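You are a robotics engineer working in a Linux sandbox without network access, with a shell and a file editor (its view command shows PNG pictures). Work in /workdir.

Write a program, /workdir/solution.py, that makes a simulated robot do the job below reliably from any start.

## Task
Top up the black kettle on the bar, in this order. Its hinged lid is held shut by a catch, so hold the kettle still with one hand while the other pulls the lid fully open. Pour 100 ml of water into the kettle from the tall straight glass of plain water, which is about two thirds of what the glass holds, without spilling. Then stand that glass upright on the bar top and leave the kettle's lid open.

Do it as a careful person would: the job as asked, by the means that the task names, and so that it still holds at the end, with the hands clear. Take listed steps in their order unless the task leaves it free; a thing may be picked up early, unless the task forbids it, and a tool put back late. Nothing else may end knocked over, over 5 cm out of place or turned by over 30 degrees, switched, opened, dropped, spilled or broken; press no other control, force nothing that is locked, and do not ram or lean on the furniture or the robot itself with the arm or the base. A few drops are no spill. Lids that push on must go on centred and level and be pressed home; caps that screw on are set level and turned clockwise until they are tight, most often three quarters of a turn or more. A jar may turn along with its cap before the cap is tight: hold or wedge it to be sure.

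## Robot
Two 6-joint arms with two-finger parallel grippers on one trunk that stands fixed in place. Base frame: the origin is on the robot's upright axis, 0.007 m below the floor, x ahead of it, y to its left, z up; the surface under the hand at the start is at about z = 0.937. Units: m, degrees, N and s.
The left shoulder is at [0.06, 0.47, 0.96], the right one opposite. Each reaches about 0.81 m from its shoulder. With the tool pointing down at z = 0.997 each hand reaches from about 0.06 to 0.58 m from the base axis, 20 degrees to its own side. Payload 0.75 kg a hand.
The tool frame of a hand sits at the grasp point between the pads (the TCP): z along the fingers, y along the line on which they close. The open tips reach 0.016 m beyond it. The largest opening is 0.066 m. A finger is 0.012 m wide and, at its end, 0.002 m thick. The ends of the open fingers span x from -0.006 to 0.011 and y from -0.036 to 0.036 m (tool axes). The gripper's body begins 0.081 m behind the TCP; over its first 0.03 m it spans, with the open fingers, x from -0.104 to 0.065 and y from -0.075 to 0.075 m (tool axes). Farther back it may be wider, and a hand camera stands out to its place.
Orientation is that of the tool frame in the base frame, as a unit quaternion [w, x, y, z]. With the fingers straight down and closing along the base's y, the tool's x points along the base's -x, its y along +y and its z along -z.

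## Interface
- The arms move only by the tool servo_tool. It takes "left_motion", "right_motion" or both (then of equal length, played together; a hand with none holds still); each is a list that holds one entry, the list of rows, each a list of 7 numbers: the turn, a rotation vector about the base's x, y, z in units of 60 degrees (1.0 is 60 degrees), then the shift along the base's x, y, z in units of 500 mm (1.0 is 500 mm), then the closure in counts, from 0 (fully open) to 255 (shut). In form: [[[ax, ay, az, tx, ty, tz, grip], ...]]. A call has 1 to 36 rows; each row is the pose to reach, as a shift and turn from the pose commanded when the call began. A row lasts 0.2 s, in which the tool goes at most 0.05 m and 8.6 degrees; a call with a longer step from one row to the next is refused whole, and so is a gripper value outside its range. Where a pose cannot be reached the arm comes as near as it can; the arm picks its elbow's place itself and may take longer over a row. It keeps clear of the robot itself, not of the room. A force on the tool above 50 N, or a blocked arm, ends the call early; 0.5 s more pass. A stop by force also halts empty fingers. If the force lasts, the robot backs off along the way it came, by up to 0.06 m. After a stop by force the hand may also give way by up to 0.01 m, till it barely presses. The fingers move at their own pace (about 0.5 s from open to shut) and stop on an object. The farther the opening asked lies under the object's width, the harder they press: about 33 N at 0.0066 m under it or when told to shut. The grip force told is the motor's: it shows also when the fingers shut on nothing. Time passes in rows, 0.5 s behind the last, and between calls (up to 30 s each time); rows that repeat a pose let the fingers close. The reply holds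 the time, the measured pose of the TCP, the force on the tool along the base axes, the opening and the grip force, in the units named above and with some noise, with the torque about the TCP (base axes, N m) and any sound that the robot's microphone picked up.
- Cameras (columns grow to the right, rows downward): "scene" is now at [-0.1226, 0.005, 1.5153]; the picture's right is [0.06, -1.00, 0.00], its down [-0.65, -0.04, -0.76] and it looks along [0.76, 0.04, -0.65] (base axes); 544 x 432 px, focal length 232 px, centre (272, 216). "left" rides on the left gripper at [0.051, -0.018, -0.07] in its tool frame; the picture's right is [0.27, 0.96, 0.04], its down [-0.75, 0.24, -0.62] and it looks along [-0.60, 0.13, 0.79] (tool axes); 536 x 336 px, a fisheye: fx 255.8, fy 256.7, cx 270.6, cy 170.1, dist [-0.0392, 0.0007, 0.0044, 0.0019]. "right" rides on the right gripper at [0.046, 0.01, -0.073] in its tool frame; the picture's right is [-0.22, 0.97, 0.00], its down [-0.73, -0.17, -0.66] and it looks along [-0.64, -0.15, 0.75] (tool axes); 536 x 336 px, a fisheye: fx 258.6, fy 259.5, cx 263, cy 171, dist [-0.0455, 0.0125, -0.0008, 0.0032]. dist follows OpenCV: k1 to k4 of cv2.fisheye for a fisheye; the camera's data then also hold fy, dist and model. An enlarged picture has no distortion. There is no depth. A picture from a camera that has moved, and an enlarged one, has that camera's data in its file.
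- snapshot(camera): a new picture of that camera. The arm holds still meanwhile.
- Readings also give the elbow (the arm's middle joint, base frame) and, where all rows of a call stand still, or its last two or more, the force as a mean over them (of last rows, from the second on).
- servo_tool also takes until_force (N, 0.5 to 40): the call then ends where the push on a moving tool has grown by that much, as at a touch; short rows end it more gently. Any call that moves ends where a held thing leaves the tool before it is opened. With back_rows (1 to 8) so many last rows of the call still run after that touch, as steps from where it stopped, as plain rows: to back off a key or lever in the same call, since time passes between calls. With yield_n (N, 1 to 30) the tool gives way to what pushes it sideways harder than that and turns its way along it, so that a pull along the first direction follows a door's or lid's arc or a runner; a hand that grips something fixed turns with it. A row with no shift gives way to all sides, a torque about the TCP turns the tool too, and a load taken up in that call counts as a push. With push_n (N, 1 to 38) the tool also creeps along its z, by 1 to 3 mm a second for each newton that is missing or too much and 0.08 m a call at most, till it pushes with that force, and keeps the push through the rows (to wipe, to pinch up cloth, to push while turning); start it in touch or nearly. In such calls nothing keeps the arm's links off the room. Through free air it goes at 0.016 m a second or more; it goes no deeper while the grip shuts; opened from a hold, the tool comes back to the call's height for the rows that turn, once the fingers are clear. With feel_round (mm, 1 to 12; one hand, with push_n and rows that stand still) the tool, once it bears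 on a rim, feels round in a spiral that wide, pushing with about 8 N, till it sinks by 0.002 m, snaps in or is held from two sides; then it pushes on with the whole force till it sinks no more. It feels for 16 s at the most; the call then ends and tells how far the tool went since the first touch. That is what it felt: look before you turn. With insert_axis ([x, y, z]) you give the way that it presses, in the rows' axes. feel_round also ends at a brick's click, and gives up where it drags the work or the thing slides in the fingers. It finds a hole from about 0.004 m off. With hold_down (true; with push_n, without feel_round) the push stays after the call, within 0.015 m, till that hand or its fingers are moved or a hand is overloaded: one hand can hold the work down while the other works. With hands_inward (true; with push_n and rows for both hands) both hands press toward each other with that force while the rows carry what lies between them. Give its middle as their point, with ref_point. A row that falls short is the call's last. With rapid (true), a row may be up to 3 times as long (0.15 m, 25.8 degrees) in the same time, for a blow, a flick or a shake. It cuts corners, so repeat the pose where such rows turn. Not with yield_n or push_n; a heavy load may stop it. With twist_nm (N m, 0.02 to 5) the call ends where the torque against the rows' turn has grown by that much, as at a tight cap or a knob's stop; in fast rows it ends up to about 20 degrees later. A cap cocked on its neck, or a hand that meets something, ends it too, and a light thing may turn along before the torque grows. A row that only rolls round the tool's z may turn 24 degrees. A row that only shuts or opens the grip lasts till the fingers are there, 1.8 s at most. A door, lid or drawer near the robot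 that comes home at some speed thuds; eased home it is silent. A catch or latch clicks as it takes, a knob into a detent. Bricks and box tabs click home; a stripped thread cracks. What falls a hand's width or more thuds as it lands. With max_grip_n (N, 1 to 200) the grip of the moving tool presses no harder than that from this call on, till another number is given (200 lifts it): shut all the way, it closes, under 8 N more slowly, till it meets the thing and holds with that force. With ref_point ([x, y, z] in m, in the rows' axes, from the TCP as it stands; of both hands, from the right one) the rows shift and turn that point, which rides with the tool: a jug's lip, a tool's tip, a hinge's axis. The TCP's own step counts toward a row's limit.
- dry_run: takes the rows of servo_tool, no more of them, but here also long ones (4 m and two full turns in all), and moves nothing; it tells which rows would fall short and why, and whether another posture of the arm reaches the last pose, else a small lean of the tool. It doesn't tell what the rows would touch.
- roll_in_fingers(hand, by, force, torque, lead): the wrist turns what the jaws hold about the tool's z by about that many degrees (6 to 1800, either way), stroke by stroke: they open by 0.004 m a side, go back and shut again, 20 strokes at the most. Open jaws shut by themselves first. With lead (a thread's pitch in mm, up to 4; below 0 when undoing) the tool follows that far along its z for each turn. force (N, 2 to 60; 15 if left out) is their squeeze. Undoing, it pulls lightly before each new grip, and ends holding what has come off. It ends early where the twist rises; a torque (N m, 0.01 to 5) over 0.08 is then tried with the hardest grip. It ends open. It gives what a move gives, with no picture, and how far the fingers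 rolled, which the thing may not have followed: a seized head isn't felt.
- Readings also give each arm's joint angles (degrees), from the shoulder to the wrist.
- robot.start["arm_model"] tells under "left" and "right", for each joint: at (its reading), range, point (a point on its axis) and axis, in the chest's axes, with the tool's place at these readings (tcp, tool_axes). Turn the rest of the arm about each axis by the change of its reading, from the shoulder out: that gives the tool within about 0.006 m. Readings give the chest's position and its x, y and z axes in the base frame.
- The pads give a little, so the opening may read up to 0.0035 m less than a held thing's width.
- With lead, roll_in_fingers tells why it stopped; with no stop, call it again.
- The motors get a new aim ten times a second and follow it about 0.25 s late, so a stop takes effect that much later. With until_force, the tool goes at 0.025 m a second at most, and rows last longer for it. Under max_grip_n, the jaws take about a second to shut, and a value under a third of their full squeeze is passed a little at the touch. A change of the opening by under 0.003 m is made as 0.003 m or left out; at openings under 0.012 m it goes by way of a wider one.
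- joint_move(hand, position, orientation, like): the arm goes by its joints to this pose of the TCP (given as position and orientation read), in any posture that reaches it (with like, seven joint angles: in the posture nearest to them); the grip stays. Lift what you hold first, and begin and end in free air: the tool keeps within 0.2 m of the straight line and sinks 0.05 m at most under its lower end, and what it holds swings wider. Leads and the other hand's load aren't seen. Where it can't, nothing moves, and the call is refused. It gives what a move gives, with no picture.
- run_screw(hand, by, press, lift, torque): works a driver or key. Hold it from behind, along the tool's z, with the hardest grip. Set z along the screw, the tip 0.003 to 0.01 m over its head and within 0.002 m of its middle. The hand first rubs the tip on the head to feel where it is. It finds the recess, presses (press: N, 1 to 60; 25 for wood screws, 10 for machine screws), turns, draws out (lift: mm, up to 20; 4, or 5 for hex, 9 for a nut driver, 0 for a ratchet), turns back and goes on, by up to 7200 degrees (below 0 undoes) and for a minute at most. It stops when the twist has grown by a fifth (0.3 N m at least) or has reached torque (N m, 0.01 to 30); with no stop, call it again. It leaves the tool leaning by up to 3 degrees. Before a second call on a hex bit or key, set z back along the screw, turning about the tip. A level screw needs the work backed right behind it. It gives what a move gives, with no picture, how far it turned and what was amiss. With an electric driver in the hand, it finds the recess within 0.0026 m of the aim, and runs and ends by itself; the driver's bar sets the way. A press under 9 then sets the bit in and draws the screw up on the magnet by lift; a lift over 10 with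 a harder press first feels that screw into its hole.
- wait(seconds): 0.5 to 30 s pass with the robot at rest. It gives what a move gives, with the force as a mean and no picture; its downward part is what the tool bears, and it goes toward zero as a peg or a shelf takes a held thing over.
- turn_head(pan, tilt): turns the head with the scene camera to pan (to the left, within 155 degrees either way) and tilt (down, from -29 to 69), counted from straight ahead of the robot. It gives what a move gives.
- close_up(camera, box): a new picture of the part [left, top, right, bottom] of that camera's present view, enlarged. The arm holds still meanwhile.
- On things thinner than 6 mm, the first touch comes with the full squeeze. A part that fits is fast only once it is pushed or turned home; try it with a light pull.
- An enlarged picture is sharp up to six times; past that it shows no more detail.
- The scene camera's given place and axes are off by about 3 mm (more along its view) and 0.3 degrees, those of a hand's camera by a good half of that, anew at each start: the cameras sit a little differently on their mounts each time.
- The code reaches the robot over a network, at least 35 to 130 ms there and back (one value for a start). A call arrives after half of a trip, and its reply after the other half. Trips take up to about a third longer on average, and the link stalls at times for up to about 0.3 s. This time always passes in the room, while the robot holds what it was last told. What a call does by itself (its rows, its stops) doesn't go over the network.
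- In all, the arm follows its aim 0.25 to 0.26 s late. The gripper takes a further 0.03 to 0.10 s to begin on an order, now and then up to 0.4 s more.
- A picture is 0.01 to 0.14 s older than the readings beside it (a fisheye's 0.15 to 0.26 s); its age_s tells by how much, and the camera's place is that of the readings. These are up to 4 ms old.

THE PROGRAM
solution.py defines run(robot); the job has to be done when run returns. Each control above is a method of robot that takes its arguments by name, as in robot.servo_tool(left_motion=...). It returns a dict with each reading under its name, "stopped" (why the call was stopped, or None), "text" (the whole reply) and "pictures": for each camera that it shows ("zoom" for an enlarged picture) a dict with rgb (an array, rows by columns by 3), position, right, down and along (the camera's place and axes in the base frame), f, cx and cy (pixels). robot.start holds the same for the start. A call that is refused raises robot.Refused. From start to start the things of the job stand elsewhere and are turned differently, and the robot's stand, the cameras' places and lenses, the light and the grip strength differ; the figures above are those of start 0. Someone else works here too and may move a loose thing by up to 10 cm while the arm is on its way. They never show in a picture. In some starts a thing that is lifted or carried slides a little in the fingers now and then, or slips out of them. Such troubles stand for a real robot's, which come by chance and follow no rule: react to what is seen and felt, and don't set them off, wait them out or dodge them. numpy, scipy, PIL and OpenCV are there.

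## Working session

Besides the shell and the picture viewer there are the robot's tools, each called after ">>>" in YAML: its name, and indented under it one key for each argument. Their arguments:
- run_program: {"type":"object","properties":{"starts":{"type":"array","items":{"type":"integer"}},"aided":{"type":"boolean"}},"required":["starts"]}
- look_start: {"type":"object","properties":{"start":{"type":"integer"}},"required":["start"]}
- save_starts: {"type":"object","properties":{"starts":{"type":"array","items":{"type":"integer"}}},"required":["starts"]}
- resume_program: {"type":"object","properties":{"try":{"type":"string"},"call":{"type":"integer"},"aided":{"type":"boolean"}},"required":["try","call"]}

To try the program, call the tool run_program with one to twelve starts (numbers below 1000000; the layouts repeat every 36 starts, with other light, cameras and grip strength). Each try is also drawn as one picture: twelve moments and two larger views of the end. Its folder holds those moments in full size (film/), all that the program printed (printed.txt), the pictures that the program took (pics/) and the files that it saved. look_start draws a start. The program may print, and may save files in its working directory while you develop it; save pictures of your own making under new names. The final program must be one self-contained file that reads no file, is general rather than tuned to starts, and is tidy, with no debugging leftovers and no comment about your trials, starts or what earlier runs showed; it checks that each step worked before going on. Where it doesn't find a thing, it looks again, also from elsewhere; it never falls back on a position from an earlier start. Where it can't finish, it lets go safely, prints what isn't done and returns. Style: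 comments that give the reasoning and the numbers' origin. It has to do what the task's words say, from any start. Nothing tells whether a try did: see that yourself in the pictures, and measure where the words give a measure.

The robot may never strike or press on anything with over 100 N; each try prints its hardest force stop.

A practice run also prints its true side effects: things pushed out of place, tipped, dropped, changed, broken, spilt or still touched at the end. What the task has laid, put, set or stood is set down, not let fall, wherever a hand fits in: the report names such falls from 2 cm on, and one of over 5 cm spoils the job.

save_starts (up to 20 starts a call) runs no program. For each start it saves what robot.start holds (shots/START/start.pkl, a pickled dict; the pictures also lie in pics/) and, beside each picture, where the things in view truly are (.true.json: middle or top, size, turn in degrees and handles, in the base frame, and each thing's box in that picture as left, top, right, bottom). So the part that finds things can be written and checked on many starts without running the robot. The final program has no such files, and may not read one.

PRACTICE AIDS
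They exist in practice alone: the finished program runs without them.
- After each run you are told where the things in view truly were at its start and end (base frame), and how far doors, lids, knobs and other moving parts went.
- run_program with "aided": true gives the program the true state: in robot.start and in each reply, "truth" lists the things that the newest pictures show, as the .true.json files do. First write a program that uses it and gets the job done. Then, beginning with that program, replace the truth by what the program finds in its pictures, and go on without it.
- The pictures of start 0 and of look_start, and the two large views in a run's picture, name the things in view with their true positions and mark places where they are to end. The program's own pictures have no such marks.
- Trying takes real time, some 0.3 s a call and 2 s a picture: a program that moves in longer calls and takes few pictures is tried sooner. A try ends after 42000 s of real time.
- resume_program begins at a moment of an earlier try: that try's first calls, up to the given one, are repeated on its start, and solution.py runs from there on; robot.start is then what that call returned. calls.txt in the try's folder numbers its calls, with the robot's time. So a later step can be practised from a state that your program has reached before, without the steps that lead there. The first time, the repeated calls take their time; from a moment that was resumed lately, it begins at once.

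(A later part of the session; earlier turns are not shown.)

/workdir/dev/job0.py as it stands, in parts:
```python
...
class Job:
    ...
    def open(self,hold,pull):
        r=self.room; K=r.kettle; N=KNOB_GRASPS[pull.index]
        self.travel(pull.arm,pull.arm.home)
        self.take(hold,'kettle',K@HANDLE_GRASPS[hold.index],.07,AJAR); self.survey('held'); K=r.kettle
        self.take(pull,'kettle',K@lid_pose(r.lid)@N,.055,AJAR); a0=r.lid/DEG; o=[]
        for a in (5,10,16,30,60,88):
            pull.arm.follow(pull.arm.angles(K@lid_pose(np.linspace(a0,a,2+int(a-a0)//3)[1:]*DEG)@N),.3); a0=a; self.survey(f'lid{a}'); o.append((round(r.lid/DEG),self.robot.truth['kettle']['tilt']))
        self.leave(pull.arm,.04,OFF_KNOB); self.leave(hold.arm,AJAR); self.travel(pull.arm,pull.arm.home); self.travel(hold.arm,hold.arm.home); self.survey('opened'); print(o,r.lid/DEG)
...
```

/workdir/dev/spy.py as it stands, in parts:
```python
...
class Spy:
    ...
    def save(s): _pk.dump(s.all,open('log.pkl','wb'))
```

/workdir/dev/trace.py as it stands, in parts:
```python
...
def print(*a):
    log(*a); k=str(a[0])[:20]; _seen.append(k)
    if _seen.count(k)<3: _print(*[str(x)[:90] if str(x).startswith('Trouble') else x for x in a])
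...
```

View /workdir/runs/091_start233/film.png

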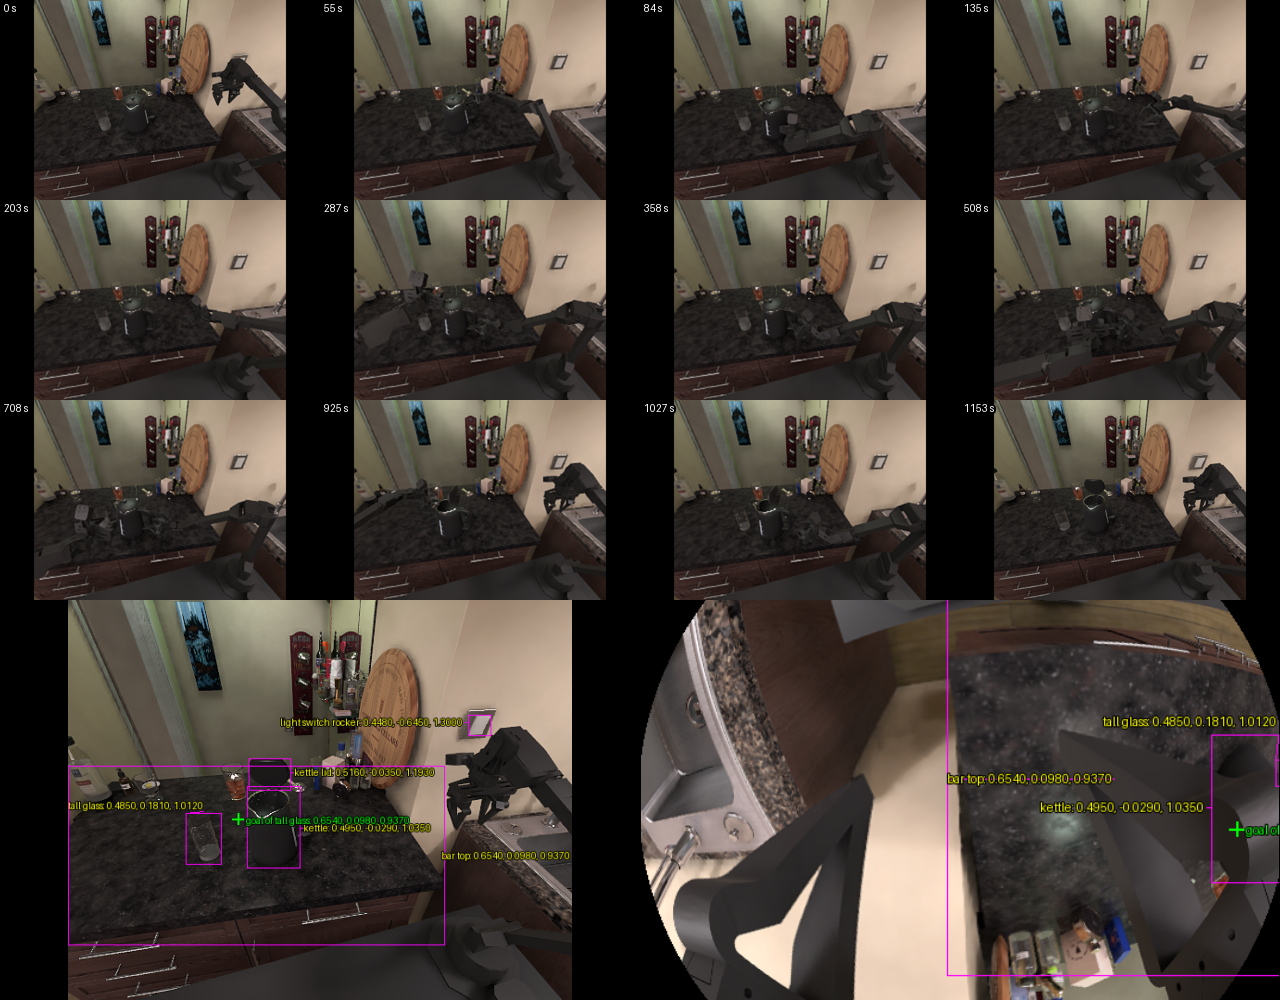

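>>> run_program:
  starts: [235,236,237,238,239,240,241]

```text
start 235: the program ran to its end; ended at 779 s after 338 calls; force stops 0; side effects: none; picture: runs/092_start235/film.png
truly, at the start (base frame, m): kettle middle [0.422, 0.005, 1.021], turned -94.0 degrees; kettle lid middle [0.424, 0.033, 1.122], turned to -0.0 degrees (shut 0.0, open 82.0); tall glass middle [0.416, 0.39, 0.998], turned 4.0 degrees; bar top top [0.651, 0.189, 0.923], turned -87.0 degrees; light switch rocker middle [0.563, -0.577, 1.286], turned to 7.0 degrees (shut -7.0, open 7.0); top left bar cupboard drawer middle [0.506, 0.481, 0.771], slid to 0.0 (shut 0.0, open 0.455)
truly, at the end (base frame, m): kettle middle [0.407, 0.007, 1.021], turned -107.0 degrees; kettle lid middle [0.401, -0.014, 1.18], turned to 81.8 degrees (shut 0.0, open 82.0); tall glass middle [0.415, 0.388, 0.998], turned 6.0 degrees; bar top top [0.651, 0.189, 0.923], turned -87.0 degrees; light switch rocker middle [0.563, -0.577, 1.286], turned to 7.0 degrees (shut -7.0, open 7.0)
truly, parts that move: kettle lid turns from 0 (shut) to 82 (open) degrees: -0 at the start, -0 to 81.8 on the way, 81.8 at the end; light switch rocker turns from -7 (shut) to 7 (open) degrees: 7 at the start, 7 to 7 on the way, 7 at the end; top left bar cupboard drawer slides from 0 (shut) to 455 (open) mm: 0 at the start, 0 to 0 on the way, 0 at the end; kettle switch turns from 0 (shut) to 14 (open) degrees: -0 at the start, -0 to -0 on the way, 0 at the end; right bar cupboard drawer slides from 0 (shut) to 455 (open) mm: 0 at the start, 0 to 0 on the way, 0 at the end; gift box lid turns from 0 (shut) to 170 (open) degrees: -0 at the start, -0 to -0 on the way, -0 at the end; second left bar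 cupboard drawer slides from 0 (shut) to 455 (open) mm: 0 at the start, 0 to 0 on the way, 0 at the end
Trouble: stopped in row 4 (left hand): the held thing left the tool; the commanded pose is now the measured one
Trouble: stopped in row 4 (left hand): the held thing left the tool; the commanded pose is now the measured one
Done: about 101 ml poured.

start 236: the program ran to its end; ended at 585 s after 257 calls; force stops 0; side effects: none; picture: runs/092_start236/film.png
truly, at the start (base frame, m): kettle middle [0.475, 0.007, 1.023], turned 40.0 degrees; kettle lid middle [0.453, -0.01, 1.124], turned to -0.0 degrees (shut 0.0, open 82.0); tall glass middle [0.611, 0.198, 1.0], turned -82.0 degrees; light switch rocker middle [0.479, -0.701, 1.288], turned to 7.0 degrees (shut -7.0, open 7.0)
truly, at the end (base frame, m): kettle middle [0.471, 0.014, 1.023], turned 37.0 degrees; kettle lid middle [0.488, 0.027, 1.181], turned to 81.9 degrees (shut 0.0, open 82.0); tall glass middle [0.612, 0.198, 1.0], turned -81.0 degrees; bar top top [0.681, 0.044, 0.925], turned -95.0 degrees; light switch rocker middle [0.479, -0.701, 1.288], turned to 7.0 degrees (shut -7.0, open 7.0)
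truly, parts that move: kettle lid turns from 0 (shut) to 82 (open) degrees: -0 at the start, -0 to 82 on the way, 81.9 at the end; light switch rocker turns from -7 (shut) to 7 (open) degrees: 7 at the start, 7 to 7 on the way, 7 at the end; top left bar cupboard drawer slides from 0 (shut) to 455 (open) mm: 0 at the start, 0 to 0 on the way, 0 at the end; second left bar cupboard drawer slides from 0 (shut) to 455 (open) mm: 0 at the start, 0 to 0 on the way, 0 at the end; kettle switch turns from 0 (shut) to 14 (open) degrees: -0 at the start, -0 to -0 on the way, 0 at the end; right bar cupboard drawer slides from 0 (shut) to 455 (open) mm: 0 at the start, 0 to 0 on the way, 0 at the end; gift box lid turns from 0 (shut) to 170 (open) degrees: -0 at the start, -0 to -0 on the way, -0 at the end; atomiser button slides from 0 (shut) to 4 (open) mm: -0 at the start, -0 to -0 on the way, -0 at the end
Done: about 96 ml poured.

start 237: the program ran to its end; ended at 396 s after 180 calls; force stops 0; side effects: none; picture: runs/092_start237/film.png
truly, at the start (base frame, m): kettle middle [0.421, -0.021, 1.035], turned -106.0 degrees; kettle lid middle [0.429, 0.006, 1.136], turned to -0.0 degrees (shut 0.0, open 82.0); tall glass middle [0.514, 0.281, 1.012], turned 73.0 degrees; top left bar cupboard drawer middle [0.514, 0.357, 0.784], slid to 0.0 (shut 0.0, open 0.455)
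truly, at the end (base frame, m): kettle middle [0.404, -0.022, 1.035], turned -122.0 degrees; kettle lid middle [0.393, -0.04, 1.193], turned to 81.9 degrees (shut 0.0, open 82.0); tall glass middle [0.515, 0.281, 1.012], turned 73.0 degrees; bar top top [0.649, 0.061, 0.937], turned -88.0 degrees
truly, parts that move: kettle lid turns from 0 (shut) to 82 (open) degrees: -0 at the start, -0 to 82 on the way, 81.9 at the end; top left bar cupboard drawer slides from 0 (shut) to 455 (open) mm: 0 at the start, 0 to 0 on the way, 0 at the end; kettle switch turns from 0 (shut) to 14 (open) degrees: -0 at the start, -0 to -0 on the way, 0 at the end; right bar cupboard drawer slides from 0 (shut) to 455 (open) mm: 0 at the start, 0 to 0 on the way, 0 at the end; second left bar cupboard drawer slides from 0 (shut) to 455 (open) mm: 0 at the start, 0 to 0 on the way, 0 at the end
Done: about 98 ml poured.

start 238: the program ran to its end; ended at 728 s after 211 calls; force stops 0; side effects: kettle was pushed out of place; picture: runs/092_start238/film.png
truly, at the start (base frame, m): kettle middle [0.519, -0.524, 1.026], turned 93.0 degrees; kettle lid middle [0.52, -0.552, 1.127], turned to -0.0 degrees (shut 0.0, open 82.0); tall glass middle [0.706, -0.3, 1.003], turned 133.0 degrees; bar top top [0.642, -0.464, 0.928], turned -95.0 degrees; kettle switch middle [0.614, -0.495, 0.95], turned to -0.0 degrees (shut 0.0, open 14.0)
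truly, at the end (base frame, m): kettle middle [0.35, -0.316, 1.026], turned 36.0 degrees; kettle lid middle [0.328, -0.332, 1.13], turned to 2.9 degrees (shut 0.0, open 82.0); tall glass middle [0.445, -0.791, 1.003], turned 133.0 degrees; bar top top [0.642, -0.464, 0.928], turned -95.0 degrees; kettle switch middle [0.427, -0.38, 0.95], turned to 0.0 degrees (shut 0.0, open 14.0)
truly, parts that move: kettle lid turns from 0 (shut) to 82 (open) degrees: -0 at the start, -0 to 82 on the way, 2.9 at the end; kettle switch turns from 0 (shut) to 14 (open) degrees: -0 at the start, -0 to -0 on the way, 0 at the end; top left bar cupboard drawer slides from 0 (shut) to 455 (open) mm: 0 at the start, 0 to 0 on the way, 0 at the end; second left bar cupboard drawer slides from 0 (shut) to 455 (open) mm: 0 at the start, 0 to 0 on the way, 0 at the end; right bar cupboard drawer slides from 0 (shut) to 455 (open) mm: 0 at the start, 0 to 0 on the way, 0 at the end; gift box lid turns from 0 (shut) to 170 (open) degrees: -0 at the start, -0 to -0 on the way, -0 at the end
Trouble: the glass is not seen where it was
Trouble: the hands cannot bring the kettle to where it is needed
Trouble: the hands cannot bring the kettle to where it is needed
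Trouble: the hands cannot bring the kettle to where it is needed
Trouble: the hands cannot bring the kettle to where it is needed
Trouble: the hands cannot bring the kettle to where it is needed
Trouble: the hands cannot bring the kettle to where it is needed
Trouble: the hands cannot bring the kettle to where it is needed
Trouble: the hands cannot bring the kettle to where it is needed
Trouble: the hands cannot bring the kettle to where it is needed
Trouble: the hands cannot bring the kettle to where it is needed
Trouble: the hands cannot bring the kettle to where it is needed
Not done: the lid is not open; 0 ml are poured, not 100; the kettle is not in its place.

start 239: the program ran to its end; ended at 540 s after 240 calls; force stops 0; side effects: none; picture: runs/092_start239/film.png
truly, at the start (base frame, m): kettle middle [0.444, -0.064, 1.029], turned -163.0 degrees; kettle lid middle [0.471, -0.056, 1.13], turned to -0.0 degrees (shut 0.0, open 82.0); tall glass middle [0.695, 0.133, 1.006], turned 50.0 degrees
truly, at the end (base frame, m): kettle middle [0.443, -0.06, 1.029], turned -158.0 degrees; kettle lid middle [0.423, -0.068, 1.187], turned to 81.9 degrees (shut 0.0, open 82.0); tall glass middle [0.628, 0.165, 1.006], turned 49.0 degrees
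truly, parts that move: kettle lid turns from 0 (shut) to 82 (open) degrees: -0 at the start, -0 to 82 on the way, 81.9 at the end; kettle switch turns from 0 (shut) to 14 (open) degrees: -0 at the start, -0 to -0 on the way, 0 at the end; right bar cupboard drawer slides from 0 (shut) to 455 (open) mm: 0 at the start, 0 to 0 on the way, 0 at the end; top left bar cupboard drawer slides from 0 (shut) to 455 (open) mm: 0 at the start, 0 to 0 on the way, 0 at the end; gift box lid turns from 0 (shut) to 170 (open) degrees: -0 at the start, -0 to -0 on the way, -0 at the end; second left bar cupboard drawer slides from 0 (shut) to 455 (open) mm: 0 at the start, 0 to 0 on the way, 0 at the end; atomiser button slides from 0 (shut) to 4 (open) mm: -0 at the start, -0 to -0 on the way, -0 at the end
Done: about 98 ml poured.

start 240: the program ran to its end; ended at 580 s after 253 calls; force stops 0; side effects: none; picture: runs/092_start240/film.png
truly, at the start (base frame, m): kettle middle [0.436, -0.07, 1.033], turned 174.0 degrees; kettle lid middle [0.464, -0.073, 1.134], turned to -0.0 degrees (shut 0.0, open 82.0); tall glass middle [0.59, -0.056, 1.01], turned 146.0 degrees; right bar cupboard drawer middle [0.531, -0.4, 0.782], slid to 0.0 (shut 0.0, open 0.455)
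truly, at the end (base frame, m): kettle middle [0.423, -0.079, 1.033], turned 174.0 degrees; kettle lid middle [0.402, -0.077, 1.191], turned to 81.9 degrees (shut 0.0, open 82.0); tall glass middle [0.618, -0.254, 1.01], turned 146.0 degrees; bar top top [0.67, -0.106, 0.935], turned -92.0 degrees
truly, parts that move: kettle lid turns from 0 (shut) to 82 (open) degrees: -0 at the start, -0 to 82 on the way, 81.9 at the end; right bar cupboard drawer slides from 0 (shut) to 455 (open) mm: 0 at the start, 0 to 0 on the way, 0 at the end; kettle switch turns from 0 (shut) to 14 (open) degrees: -0 at the start, -0 to -0 on the way, 0 at the end; top left bar cupboard drawer slides from 0 (shut) to 455 (open) mm: 0 at the start, 0 to 0 on the way, 0 at the end; gift box lid turns from 0 (shut) to 170 (open) degrees: -0 at the start, -0 to -0 on the way, -0 at the end; second left bar cupboard drawer slides from 0 (shut) to 455 (open) mm: 0 at the start, 0 to 0 on the way, 0 at the end
Done: about 102 ml poured.

start 241: the program ran to its end; ended at 717 s after 314 calls; force stops 0; side effects: none; picture: runs/092_start241/film.png
truly, at the start (base frame, m): kettle middle [0.502, -0.105, 1.026], turned -148.0 degrees; kettle lid middle [0.526, -0.09, 1.127], turned to -0.0 degrees (shut 0.0, open 82.0); tall glass middle [0.522, 0.111, 1.003], turned 34.0 degrees; bar top top [0.701, -0.033, 0.928], turned -93.0 degrees; light switch rocker middle [0.524, -0.784, 1.291], turned to 7.0 degrees (shut -7.0, open 7.0)
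truly, at the end (base frame, m): kettle middle [0.495, -0.108, 1.026], turned -152.0 degrees; kettle lid middle [0.476, -0.119, 1.184], turned to 81.9 degrees (shut 0.0, open 82.0); tall glass middle [0.524, 0.1, 1.003], turned -30.0 degrees
truly, parts that move: kettle lid turns from 0 (shut) to 82 (open) degrees: -0 at the start, -0 to 82 on the way, 81.9 at the end; light switch rocker turns from -7 (shut) to 7 (open) degrees: 7 at the start, 7 to 7 on the way, 7 at the end; kettle switch turns from 0 (shut) to 14 (open) degrees: -0 at the start, -0 to -0 on the way, 0 at the end; right bar cupboard drawer slides from 0 (shut) to 455 (open) mm: 0 at the start, 0 to 0 on the way, 0 at the end; top left bar cupboard drawer slides from 0 (shut) to 455 (open) mm: 0 at the start, 0 to 0 on the way, 0 at the end; gift box lid turns from 0 (shut) to 170 (open) degrees: -0 at the start, -0 to -0 on the way, -0 at the end; second left bar cupboard drawer slides from 0 (shut) to 455 (open) mm: 0 at the start, 0 to 0 on the way, 0 at the end
Trouble: the glass has slid by 15 mm in the fingers
Done: about 105 ml poured.
```

```bash
cd /workdir; ls runs/092_start238/pics | wc -l; ls -d runs/*start{22,58,94,130,166,202,238} 2>/dev/null
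```

```text
170
runs/005_start22
runs/006_start22
runs/006_start58
runs/029_start22
runs/032_start22
runs/042_start166
runs/064_start202
runs/065_start202
runs/066_start202
runs/067_start202
runs/068_start202
runs/087_start202
runs/092_start238
```

View /workdir/runs/092_start238/film.png

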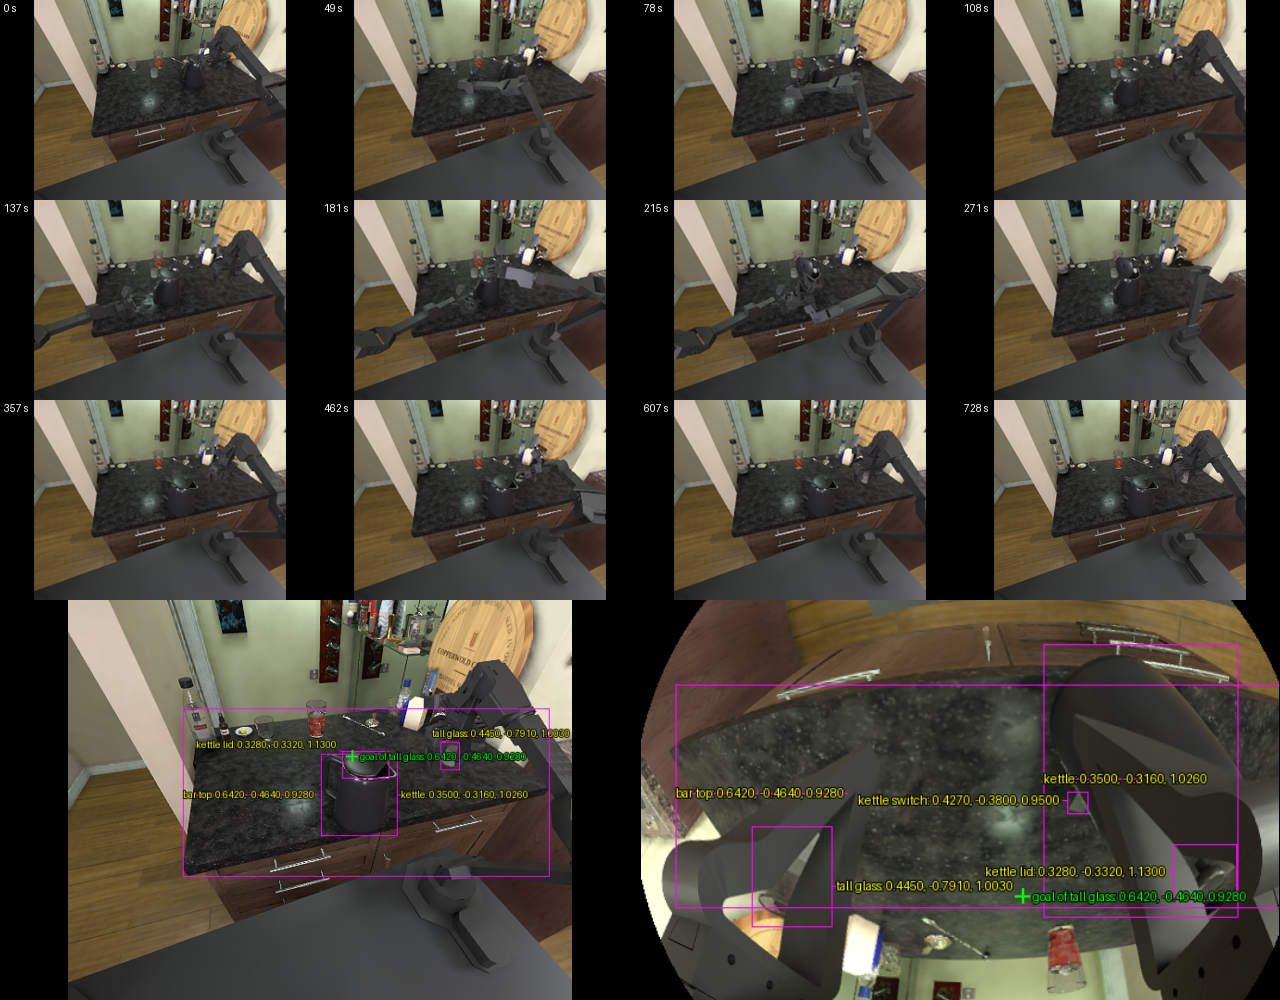

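```bash
cd /workdir && ls runs/092_start238/pics | grep png | tr '\n' ' '; ls runs/092_start238/film; awk '{printf "%s:%s:%s ", $1,$2,substr($4,1,2)}' runs/092_start238/calls.txt
```

```text
000_left.png 000_right.png 000_scene.png 004_zoom.png 005_zoom.png 006_zoom.png 008_zoom.png 011_zoom.png 014_zoom.png 015_zoom.png 017_right.png 020_zoom.png 022_right.png 030_zoom.png 032_zoom.png 035_zoom.png 037_zoom.png 040_zoom.png 042_zoom.png 044_zoom.png 053_zoom.png 054_zoom.png 059_zoom.png 061_zoom.png 062_zoom.png 065_left.png 068_zoom.png 070_left.png 079_zoom.png 081_zoom.png 082_zoom.png 084_right.png 087_zoom.png 089_right.png 111_zoom.png 126_zoom.png 127_zoom.png 130_zoom.png 132_zoom.png 134_zoom.png 135_zoom.png 137_right.png 138_zoom.png 139_zoom.png 140_zoom.png 142_zoom.png 143_zoom.png 145_zoom.png 146_zoom.png 148_zoom.png 149_zoom.png 150_zoom.png 153_zoom.png 155_zoom.png 156_zoom.png 158_right.png 160_zoom.png 162_right.png 178_zoom.png 181_zoom.png 183_zoom.png 184_zoom.png 186_right.png 188_zoom.png 190_right.png 208_zoom.png 209_zoom.png 212_zoom.png 214_zoom.png 215_zoom.png 217_right.png 219_zoom.png 221_right.png 236_zoom.png 237_zoom.png 239_zoom.png 240_zoom.png 242_zoom.png 243_zoom.png 245_zoom.png 246_zoom.png 248_zoom.png 249_zoom.png 251_zoom.png 252_zoom.png 00_0s.png
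01_49s.png
02_78s.png
03_108s.png
04_137s.png
05_181s.png
06_215s.png
07_271s.png
08_357s.png
09_462s.png
10_607s.png
11_728s.png
1:3.5:se 2:6.1:se 3:6.2:cl 4:7.0:cl 5:12.9:cl 6:14.3:cl 7:42.1:se 8:42.2:cl 9:48.8:se 10:48.9:cl 11:49.2:cl 12:50.9:wa 13:51.0:sn 14:57.7:se 15:57.9:cl 16:59.5:wa 17:59.6:sn 18:65.8:se 19:66.8:se 20:68.8:se 21:70.0:se 22:72.2:se 23:72.3:cl 24:74.3:se 25:74.4:cl 26:77.5:se 27:77.6:cl 28:80.8:se 29:80.8:cl 30:83.6:se 31:83.7:cl 32:86.3:se 33:86.4:cl 34:88.0:se 35:88.1:cl 36:89.9:se 37:92.9:se 38:94.5:se 39:102.5:se 40:108.3:se 41:108.6:cl 42:114.2:cl 43:123.0:se 44:125.4:se 45:125.5:cl 46:127.5:se 47:127.7:cl 48:128.0:cl 49:129.7:wa 50:129.8:sn 51:136.8:se 52:136.9:cl 53:138.6:wa 54:138.7:sn 55:145.2:se 56:146.2:se 57:147.2:se 58:150.3:se 59:151.5:se 60:156.5:se 61:156.6:cl 62:162.0:se 63:162.1:cl 64:162.5:cl 65:164.1:wa 66:164.2:sn 67:171.2:se 68:171.3:cl 69:173.1:wa 70:173.2:sn 71:178.6:se 72:179.6:se 73:181.2:se 74:182.2:se 75:183.2:se 76:184.2:se 77:185.2:se 78:186.6:se 79:188.0:se 80:189.4:se 81:190.8:se 82:192.2:se 83:193.6:se 84:195.1:se 85:196.4:se 86:204.3:se 87:206.7:se 88:208.1:se 89:208.2:cl 90:210.3:se 91:212.0:se 92:213.8:se 93:215.4:se 94:219.0:se 95:220.2:se 96:228.1:se 97:231.8:se 98:233.1:se 99:241.0:se 100:246.8:se 101:246.9:cl 102:252.6:cl 103:257.0:se 104:257.1:cl 105:264.1:se 106:264.2:cl 107:265.7:se 108:265.8:cl 109:266.6:cl 110:268.0:wa 111:268.1:sn 112:268.6:cl 113:269.9:cl 114:270.8:cl 115:272.0:cl 116:273.1:cl 117:281.6:se 118:281.8:cl 119:287.4:cl 120:288.3:cl 121:293.9:cl 122:295.4:cl 123:318.9:se 124:319.0:cl 125:320.7:se 126:320.8:cl 127:321.5:cl 128:322.9:wa 129:323.0:sn 130:325.1:se 131:325.2:cl 132:326.6:wa 133:326.7:sn 134:328.2:se 135:329.2:se 136:331.4:se 137:332.6:se 138:335.8:se 139:338.8:se 140:341.4:se 141:344.1:se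 142:345.7:se 143:346.7:se 144:349.5:se 145:357.4:se 146:358.9:se 147:359.1:cl 148:387.2:se 149:387.3:cl 150:392.2:se 151:392.4:cl 152:393.1:cl 153:394.5:wa 154:394.6:sn 155:396.8:se 156:396.9:cl 157:398.2:wa 158:398.3:sn 159:399.8:se 160:400.8:se 161:401.8:se 162:402.8:se 163:404.8:se 164:406.0:se 165:409.4:se 166:412.1:se 167:414.6:se 168:417.2:se 169:418.2:se 170:420.3:se 171:423.3:se 172:431.2:se 173:433.6:se 174:433.8:cl 175:439.6:cl 176:461.9:se 177:462.1:cl 178:465.2:se 179:465.3:cl 180:466.1:cl 181:467.5:wa 182:467.6:sn 183:469.9:se 184:470.0:cl 185:471.3:wa 186:471.4:sn 187:473.0:se 188:474.1:se 189:476.3:se 190:477.5:se 191:480.9:se 192:483.5:se 193:486.5:se 194:489.1:se 195:490.1:se 196:491.1:se 197:494.3:se 198:502.3:se 199:505.5:se 200:505.6:cl 201:525.9:cl 202:546.1:cl 203:566.2:cl 204:586.6:cl 205:606.6:cl 206:626.8:cl 207:647.9:cl 208:668.3:cl 209:688.3:cl 210:708.2:cl 211:728.0:cl 
```

```bash
cd /workdir && sed -n 116,300p src/90_job.py
```

```text
    def travel(self, arm, goal, watched=(), planner=route):
        """Go to these joint angles past all things, with a held glass no more than 42 degrees over.
        Someone may move a thing by 10 cm, so a watched one gets a look before the arm is that near."""
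        still = arm.other.balls(arm.other.q)

        def clearance(q):
            balls = arm.balls(q)
            spare = np.minimum(self.room.clearance(balls), apart(balls, still))
            if arm.load is None:
                return spare
            upright = tilt_of(tool_pose(arm.side, q) @ arm.load) < 42 * DEG
            borne = burden(q) < max(arm.strength, burden(arm.q), burden(goal)) + 0.03
            return np.where(upright & borne, spare, -1)

        if not arm.aim_known:
            arm.jump(arm.aim)
        path, speed, done = planner(arm, goal, clearance), 1.0 if arm.load is None else 0.4, 0
        centres, radii = arm.balls(path)
        stops = [np.argmax((self.room.to_thing(thing, centres) - radii).min(1) < 0.1) for thing in watched]
        for stop, thing in sorted(zip(stops, watched)):
            if stop:
                arm.follow(path[done:stop], speed)
                self.eyes.check(thing)
                done = stop
        arm.follow(path[done:], speed)

    def take(self, way, thing, steps_back):
        """Come in with two looks on the way, and shut the fingers on the thing."""
        arm, (opening, width) = way.arm, (WIDE, GLASS_GAP) if thing == "glass" else (AJAR, 0.019)

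        def aimed_poses():
            self.eyes.check(thing)
            if not self.eyes.aim_at(arm, thing):
                self.eyes.miss(thing)
            return getattr(self.room, thing) @ way.poses

        self.travel(arm, way.q[0], self.room.things)
        self.eyes.check("kettle" if thing == "glass" else "glass")
        arm.glide_to(aimed_poses()[1])
        self.engaged.append((arm, opening, steps_back))
        _, near, _, grasp = aimed_poses()[:4]
        if thing == "kettle":
            self.untouched = None
        arm.grip(opening)
        within = np.array([0.002, 0.002, 0.002] if steps_back is OFF_KNOB else [0.004, 0.001, 0.004])
        arm.settle(near @ shift(z=0.01), within * [1, 1, 2])
        arm.glide_to(grasp, 0.3)
        arm.settle(grasp, within)
        arm.grip(0)
        if abs(arm.gap - width) > 0.008:
            raise Trouble(f"the {arm.side} fingers shut to {1000 * arm.gap:.0f} mm at the {thing}")

    def clear_hands(self):
        """Set down what is carried, let go, the hand that came last first, and draw back."""
        while self.engaged:
            arm, opening, steps_back = self.engaged[-1]
            if arm.load is not None and arm.gap < GLASS_GAP / 2:  # it has slipped out, so it is below
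                self.room.glass = standing(arm.tool @ arm.load, self.room.glass[2, 3])
            elif arm.load is not None:
                try:
                    self.set_down(arm, place(self.room.glass))
                except Trouble:  # even a stalled arm can still go down
                    self.set_down(arm, place(arm.tool @ arm.load))
            arm.load, self.room.carried = None, False
            self.engaged.pop()
            arm.grip(opening)
            for T in arm.tool @ steps_back:
                arm.glide_to(T, 0.3)
        for arm in self.arms:
            if arm.closure:
                arm.grip(WIDE)
            if sweep(arm.q - arm.rest) > 0.04:
                self.travel(arm, arm.rest)

    def move_kettle(self, way, steps_back=BACK):
        """Slide the kettle along a way. Where there is none, more room may give one."""
        if way:
            return self.lead(way, "kettle", steps_back)
        between = norm(place(self.room.glass) - place(self.room.kettle))
        way = between < 0.4 and plan_draw(self.room, self.arms, between + 0.12)
        if not way:
            raise Trouble("the hands cannot bring the kettle to where it is needed")
        return self.lead(way, "glass", BACK)

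    def lead(self, way, thing, steps_back):
        """Slide a thing over the bar along a way, as long as it follows the hand to 20 degrees.
        The hand bears down a little, since 4 N upward tip the kettle."""
        self.take(way, thing, steps_back)
        room, arm, start = self.room, way.arm, getattr(self.room, thing)
        hold = inverse(start) @ arm.tool
        tools = start @ shift(z=-0.003) @ way.poses[3:-2] @ inverse(way.poses[3]) @ hold
        for pair in zip(tools, tools[1:]):
            in_tool = inverse(arm.tool) @ getattr(room, thing)
            arm.glide_through(pair, 0.15 if thing == "glass" else 0.3)
            setattr(room, thing, standing(arm.tool @ in_tool, start[2, 3]))
            if thing == "kettle":
                room.kettle = standing(self.eyes.held_kettle(arm), start[2, 3])
                if abs(rotvec(room.kettle @ hold @ inverse(arm.tool))[2]) > 20 * DEG:
                    break
        else:
            arm.settle(tools[-1], np.array([0.02, 0.005, 0.005]))
        arm.glide_to(shift(z=tools[-1, 2, 3] - arm.tool[2, 3]) @ arm.tool, 0.1)
        if thing == "kettle":
            self.right_kettle(arm)

    def right_kettle(self, arm):
        """If the hand holds the kettle tipped, ease it back round the edge of its foot."""
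        for _ in range(3):
            seen = self.eyes.held_kettle(arm)
            if tilt_of(seen) < SAFE_DROP:
                break
            way = unit(seen[:3, 2] * [1, 1, 0])
            edge = pose(at=place(seen) + BODY[1][0] * way)
            back = edge @ turn(np.cross(way, Z), tilt_of(seen)) @ inverse(edge)
            arm.glide_to(shift(z=-0.002) @ back @ arm.tool, 0.1)

    def open_lid(self, hold, pull):
        """Swing the lid to its stop, and ease back till the hand no longer tips the kettle by it."""
        self.take(hold, "kettle", BACK)
        self.take(pull, "kettle", OFF_KNOB)
        angle = self.free_catch(hold.arm, pull.arm)
        self.room.lid = FULLY_OPEN  # so the hands go round it, till the next look tells
        for end in OVERPULL - np.array([0, 3, 6]) * DEG:
            swing = lid_pose(np.linspace(angle, end, 2 + int(abs(end - angle) / (2 * DEG)))[1:])
            pull.arm.glide_through([pull.arm.tool, *self.room.kettle @ swing @ pull.poses[3]], 0.3)
            angle = end
            if not pull.arm.wound_up and tilt_of(self.eyes.held_kettle(hold.arm)) < 1.3 * SAFE_DROP:
                break

    def free_catch(self, holder, opener):
        """A stiff catch holds more than the kettle weighs, and a pull on the lid's arc would tip
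        the kettle. So the hands strain against each other: the knob up and forward, the handle
        back and down. Past 9 N the wrist prises on alone, as the elbow's friction would trip the
        force stop, and the pads roll under the load, or they slide off. Returns the lid's angle."""
        easy, held, shut = holder.aim, holder.tool, opener.tool
        back, hinge = self.room.kettle[:3, :2].T
        for effort in range(6, 40, 3):  # up to 9 in newtons of pull, the rest in millimetres of prise
            pull, prise, roll = min(effort, 9), max(effort - 9, 0), np.clip(3 * (effort - 12), 0, 30)
            holder.strain(held, min(pull + 1.5 * prise, 27) * (0.4 * back - 0.3 * Z))
            rolled = shut @ turn(Z, np.copysign(roll, shut[:3, 2] @ hinge) * DEG)
            opener.strain(rolled, pull * Z - (0.4 * pull + 0.25 * prise) * back, prise / 1000)
            risen = opener.tool[2, 3] - shut[2, 3]
            freed = risen > np.interp(effort, [0, 9, 20], [0, 0.0036, 0.01])  # pads and kettle give less
            if freed:
                break
        if roll:
            opener.ease_to(opener.read_angles())
        holder.ease_to(easy)
        if not freed:
            raise Trouble("the lid's catch does not give")
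        if roll:  # it walks the pads up the knob, so they take it anew
            risen = 0.004  # let go, the freed lid rests on its catch
            opener.grip(AJAR)
            opener.glide_to(shift(z=risen) @ shut, 0.3)
            opener.settle(shift(z=risen) @ shut, 0.002)
            opener.grip(0)
        return risen / norm(KNOB - HINGE)

    def lift(self, arm):
        """Raise the glass off the bar, and see that it comes along."""
        grasp = arm.tool
        arm.glide_to(shift(z=0.025) @ grasp, 0.2)
        if arm.stalled:
            arm.strength = 0.95 * burden(arm.q)
            arm.glide_to(shift(z=-0.003) @ grasp, 0.1)
            arm.load = None
            raise Trouble(f"the {arm.side} arm cannot lift the glass this far out")
        arm.glide_to(LIFT @ grasp, 0.2)
        self.eyes.check_load(arm)

    def fill(self, way):
        """Take the glass, lift it, bring it beside the kettle and pour; clear_hands() stands it back."""
        room, arm = self.room, way.arm
        self.take(way, "glass", BACK)
        heading = turn(Z, bearing(way.poses[3][:3, 2]))
        arm.load, room.glass, room.carried = inverse(way.poses[3]) @ heading, room.glass @ heading, True
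        self.lift(arm)
        poses, costs, styles = pour_styles(arm.load)
        for pour in ways(room, "kettle", [arm], poses, costs, laden=5):
            self.travel(arm, pour.q[0], room.things, level_route)
            self.eyes.check_load(arm)
            self.travel(arm, pour.q[0], room.things)
            return self.pour(arm, styles[pour.index])
        raise Trouble("the glass cannot be tipped over the kettle as it sits in the hand")
```

```bash
cd /workdir && python - <<'E'
from PIL import Image
import glob
fs=sorted(glob.glob('runs/092_start238/film/*.png'))
ims=[Image.open(fs[i]) for i in (0,3,7,8,9,10)]
print(ims[0].size)
W,H=ims[0].size
box=(int(W*.2),int(H*.2),int(W*.95),int(H*.7))
cs=[i.crop(box).resize((612,324),Image.LANCZOS) for i in ims]
o=Image.new('RGB',(1224,972))
for k,c in enumerate(cs): o.paste(c.point(lambda v:255*(v/255)**0.7),((k%2)*612,(k//2)*324))
o.save('/tmp/m.png')
E
```

```text
(640, 400)
```

View /tmp/m.png

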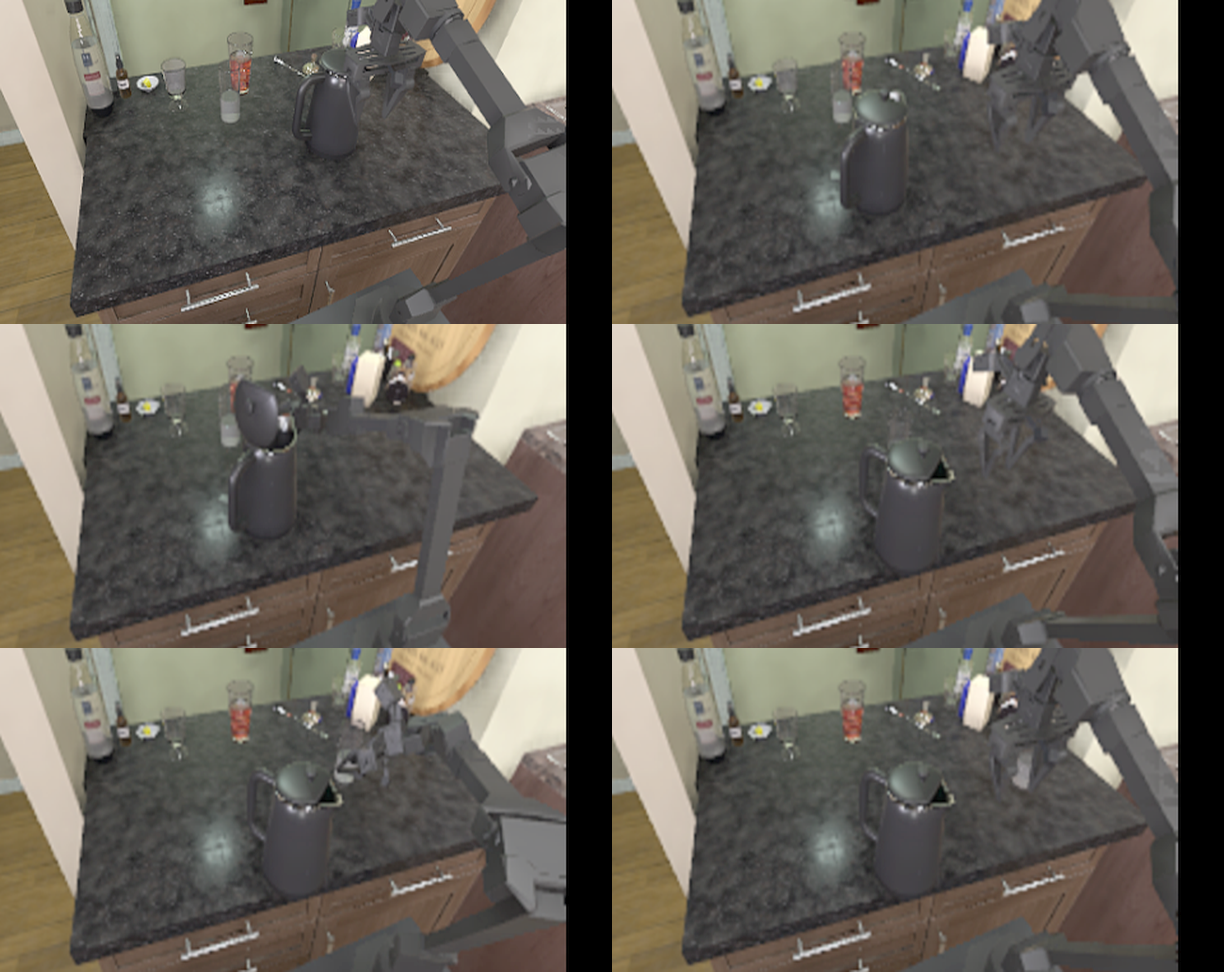

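```bash
cd /workdir && python - <<'E'
from PIL import Image, ImageDraw
import glob
ns="126_zoom 127_zoom 132_zoom 135_zoom 137_right 138_zoom 139_zoom 140_zoom 142_zoom 143_zoom 145_zoom 146_zoom 148_zoom 149_zoom 150_zoom 153_zoom 155_zoom 156_zoom 158_right 160_zoom 162_right 178_zoom 181_zoom 183_zoom".split()
o=Image.new('RGB',(1500,1000))
for k,n in enumerate(ns):
    im=Image.open(f'runs/092_start238/pics/{n}.png').convert('RGB'); im.thumbnail((250,250)); im=im.point(lambda v:255*(v/255)**0.7)
    ImageDraw.Draw(im).text((3,3),n,fill='yellow')
    o.paste(im,((k%6)*250,(k//6)*250))
o.save('/tmp/m.png')
E
```

```text
(no output)
```

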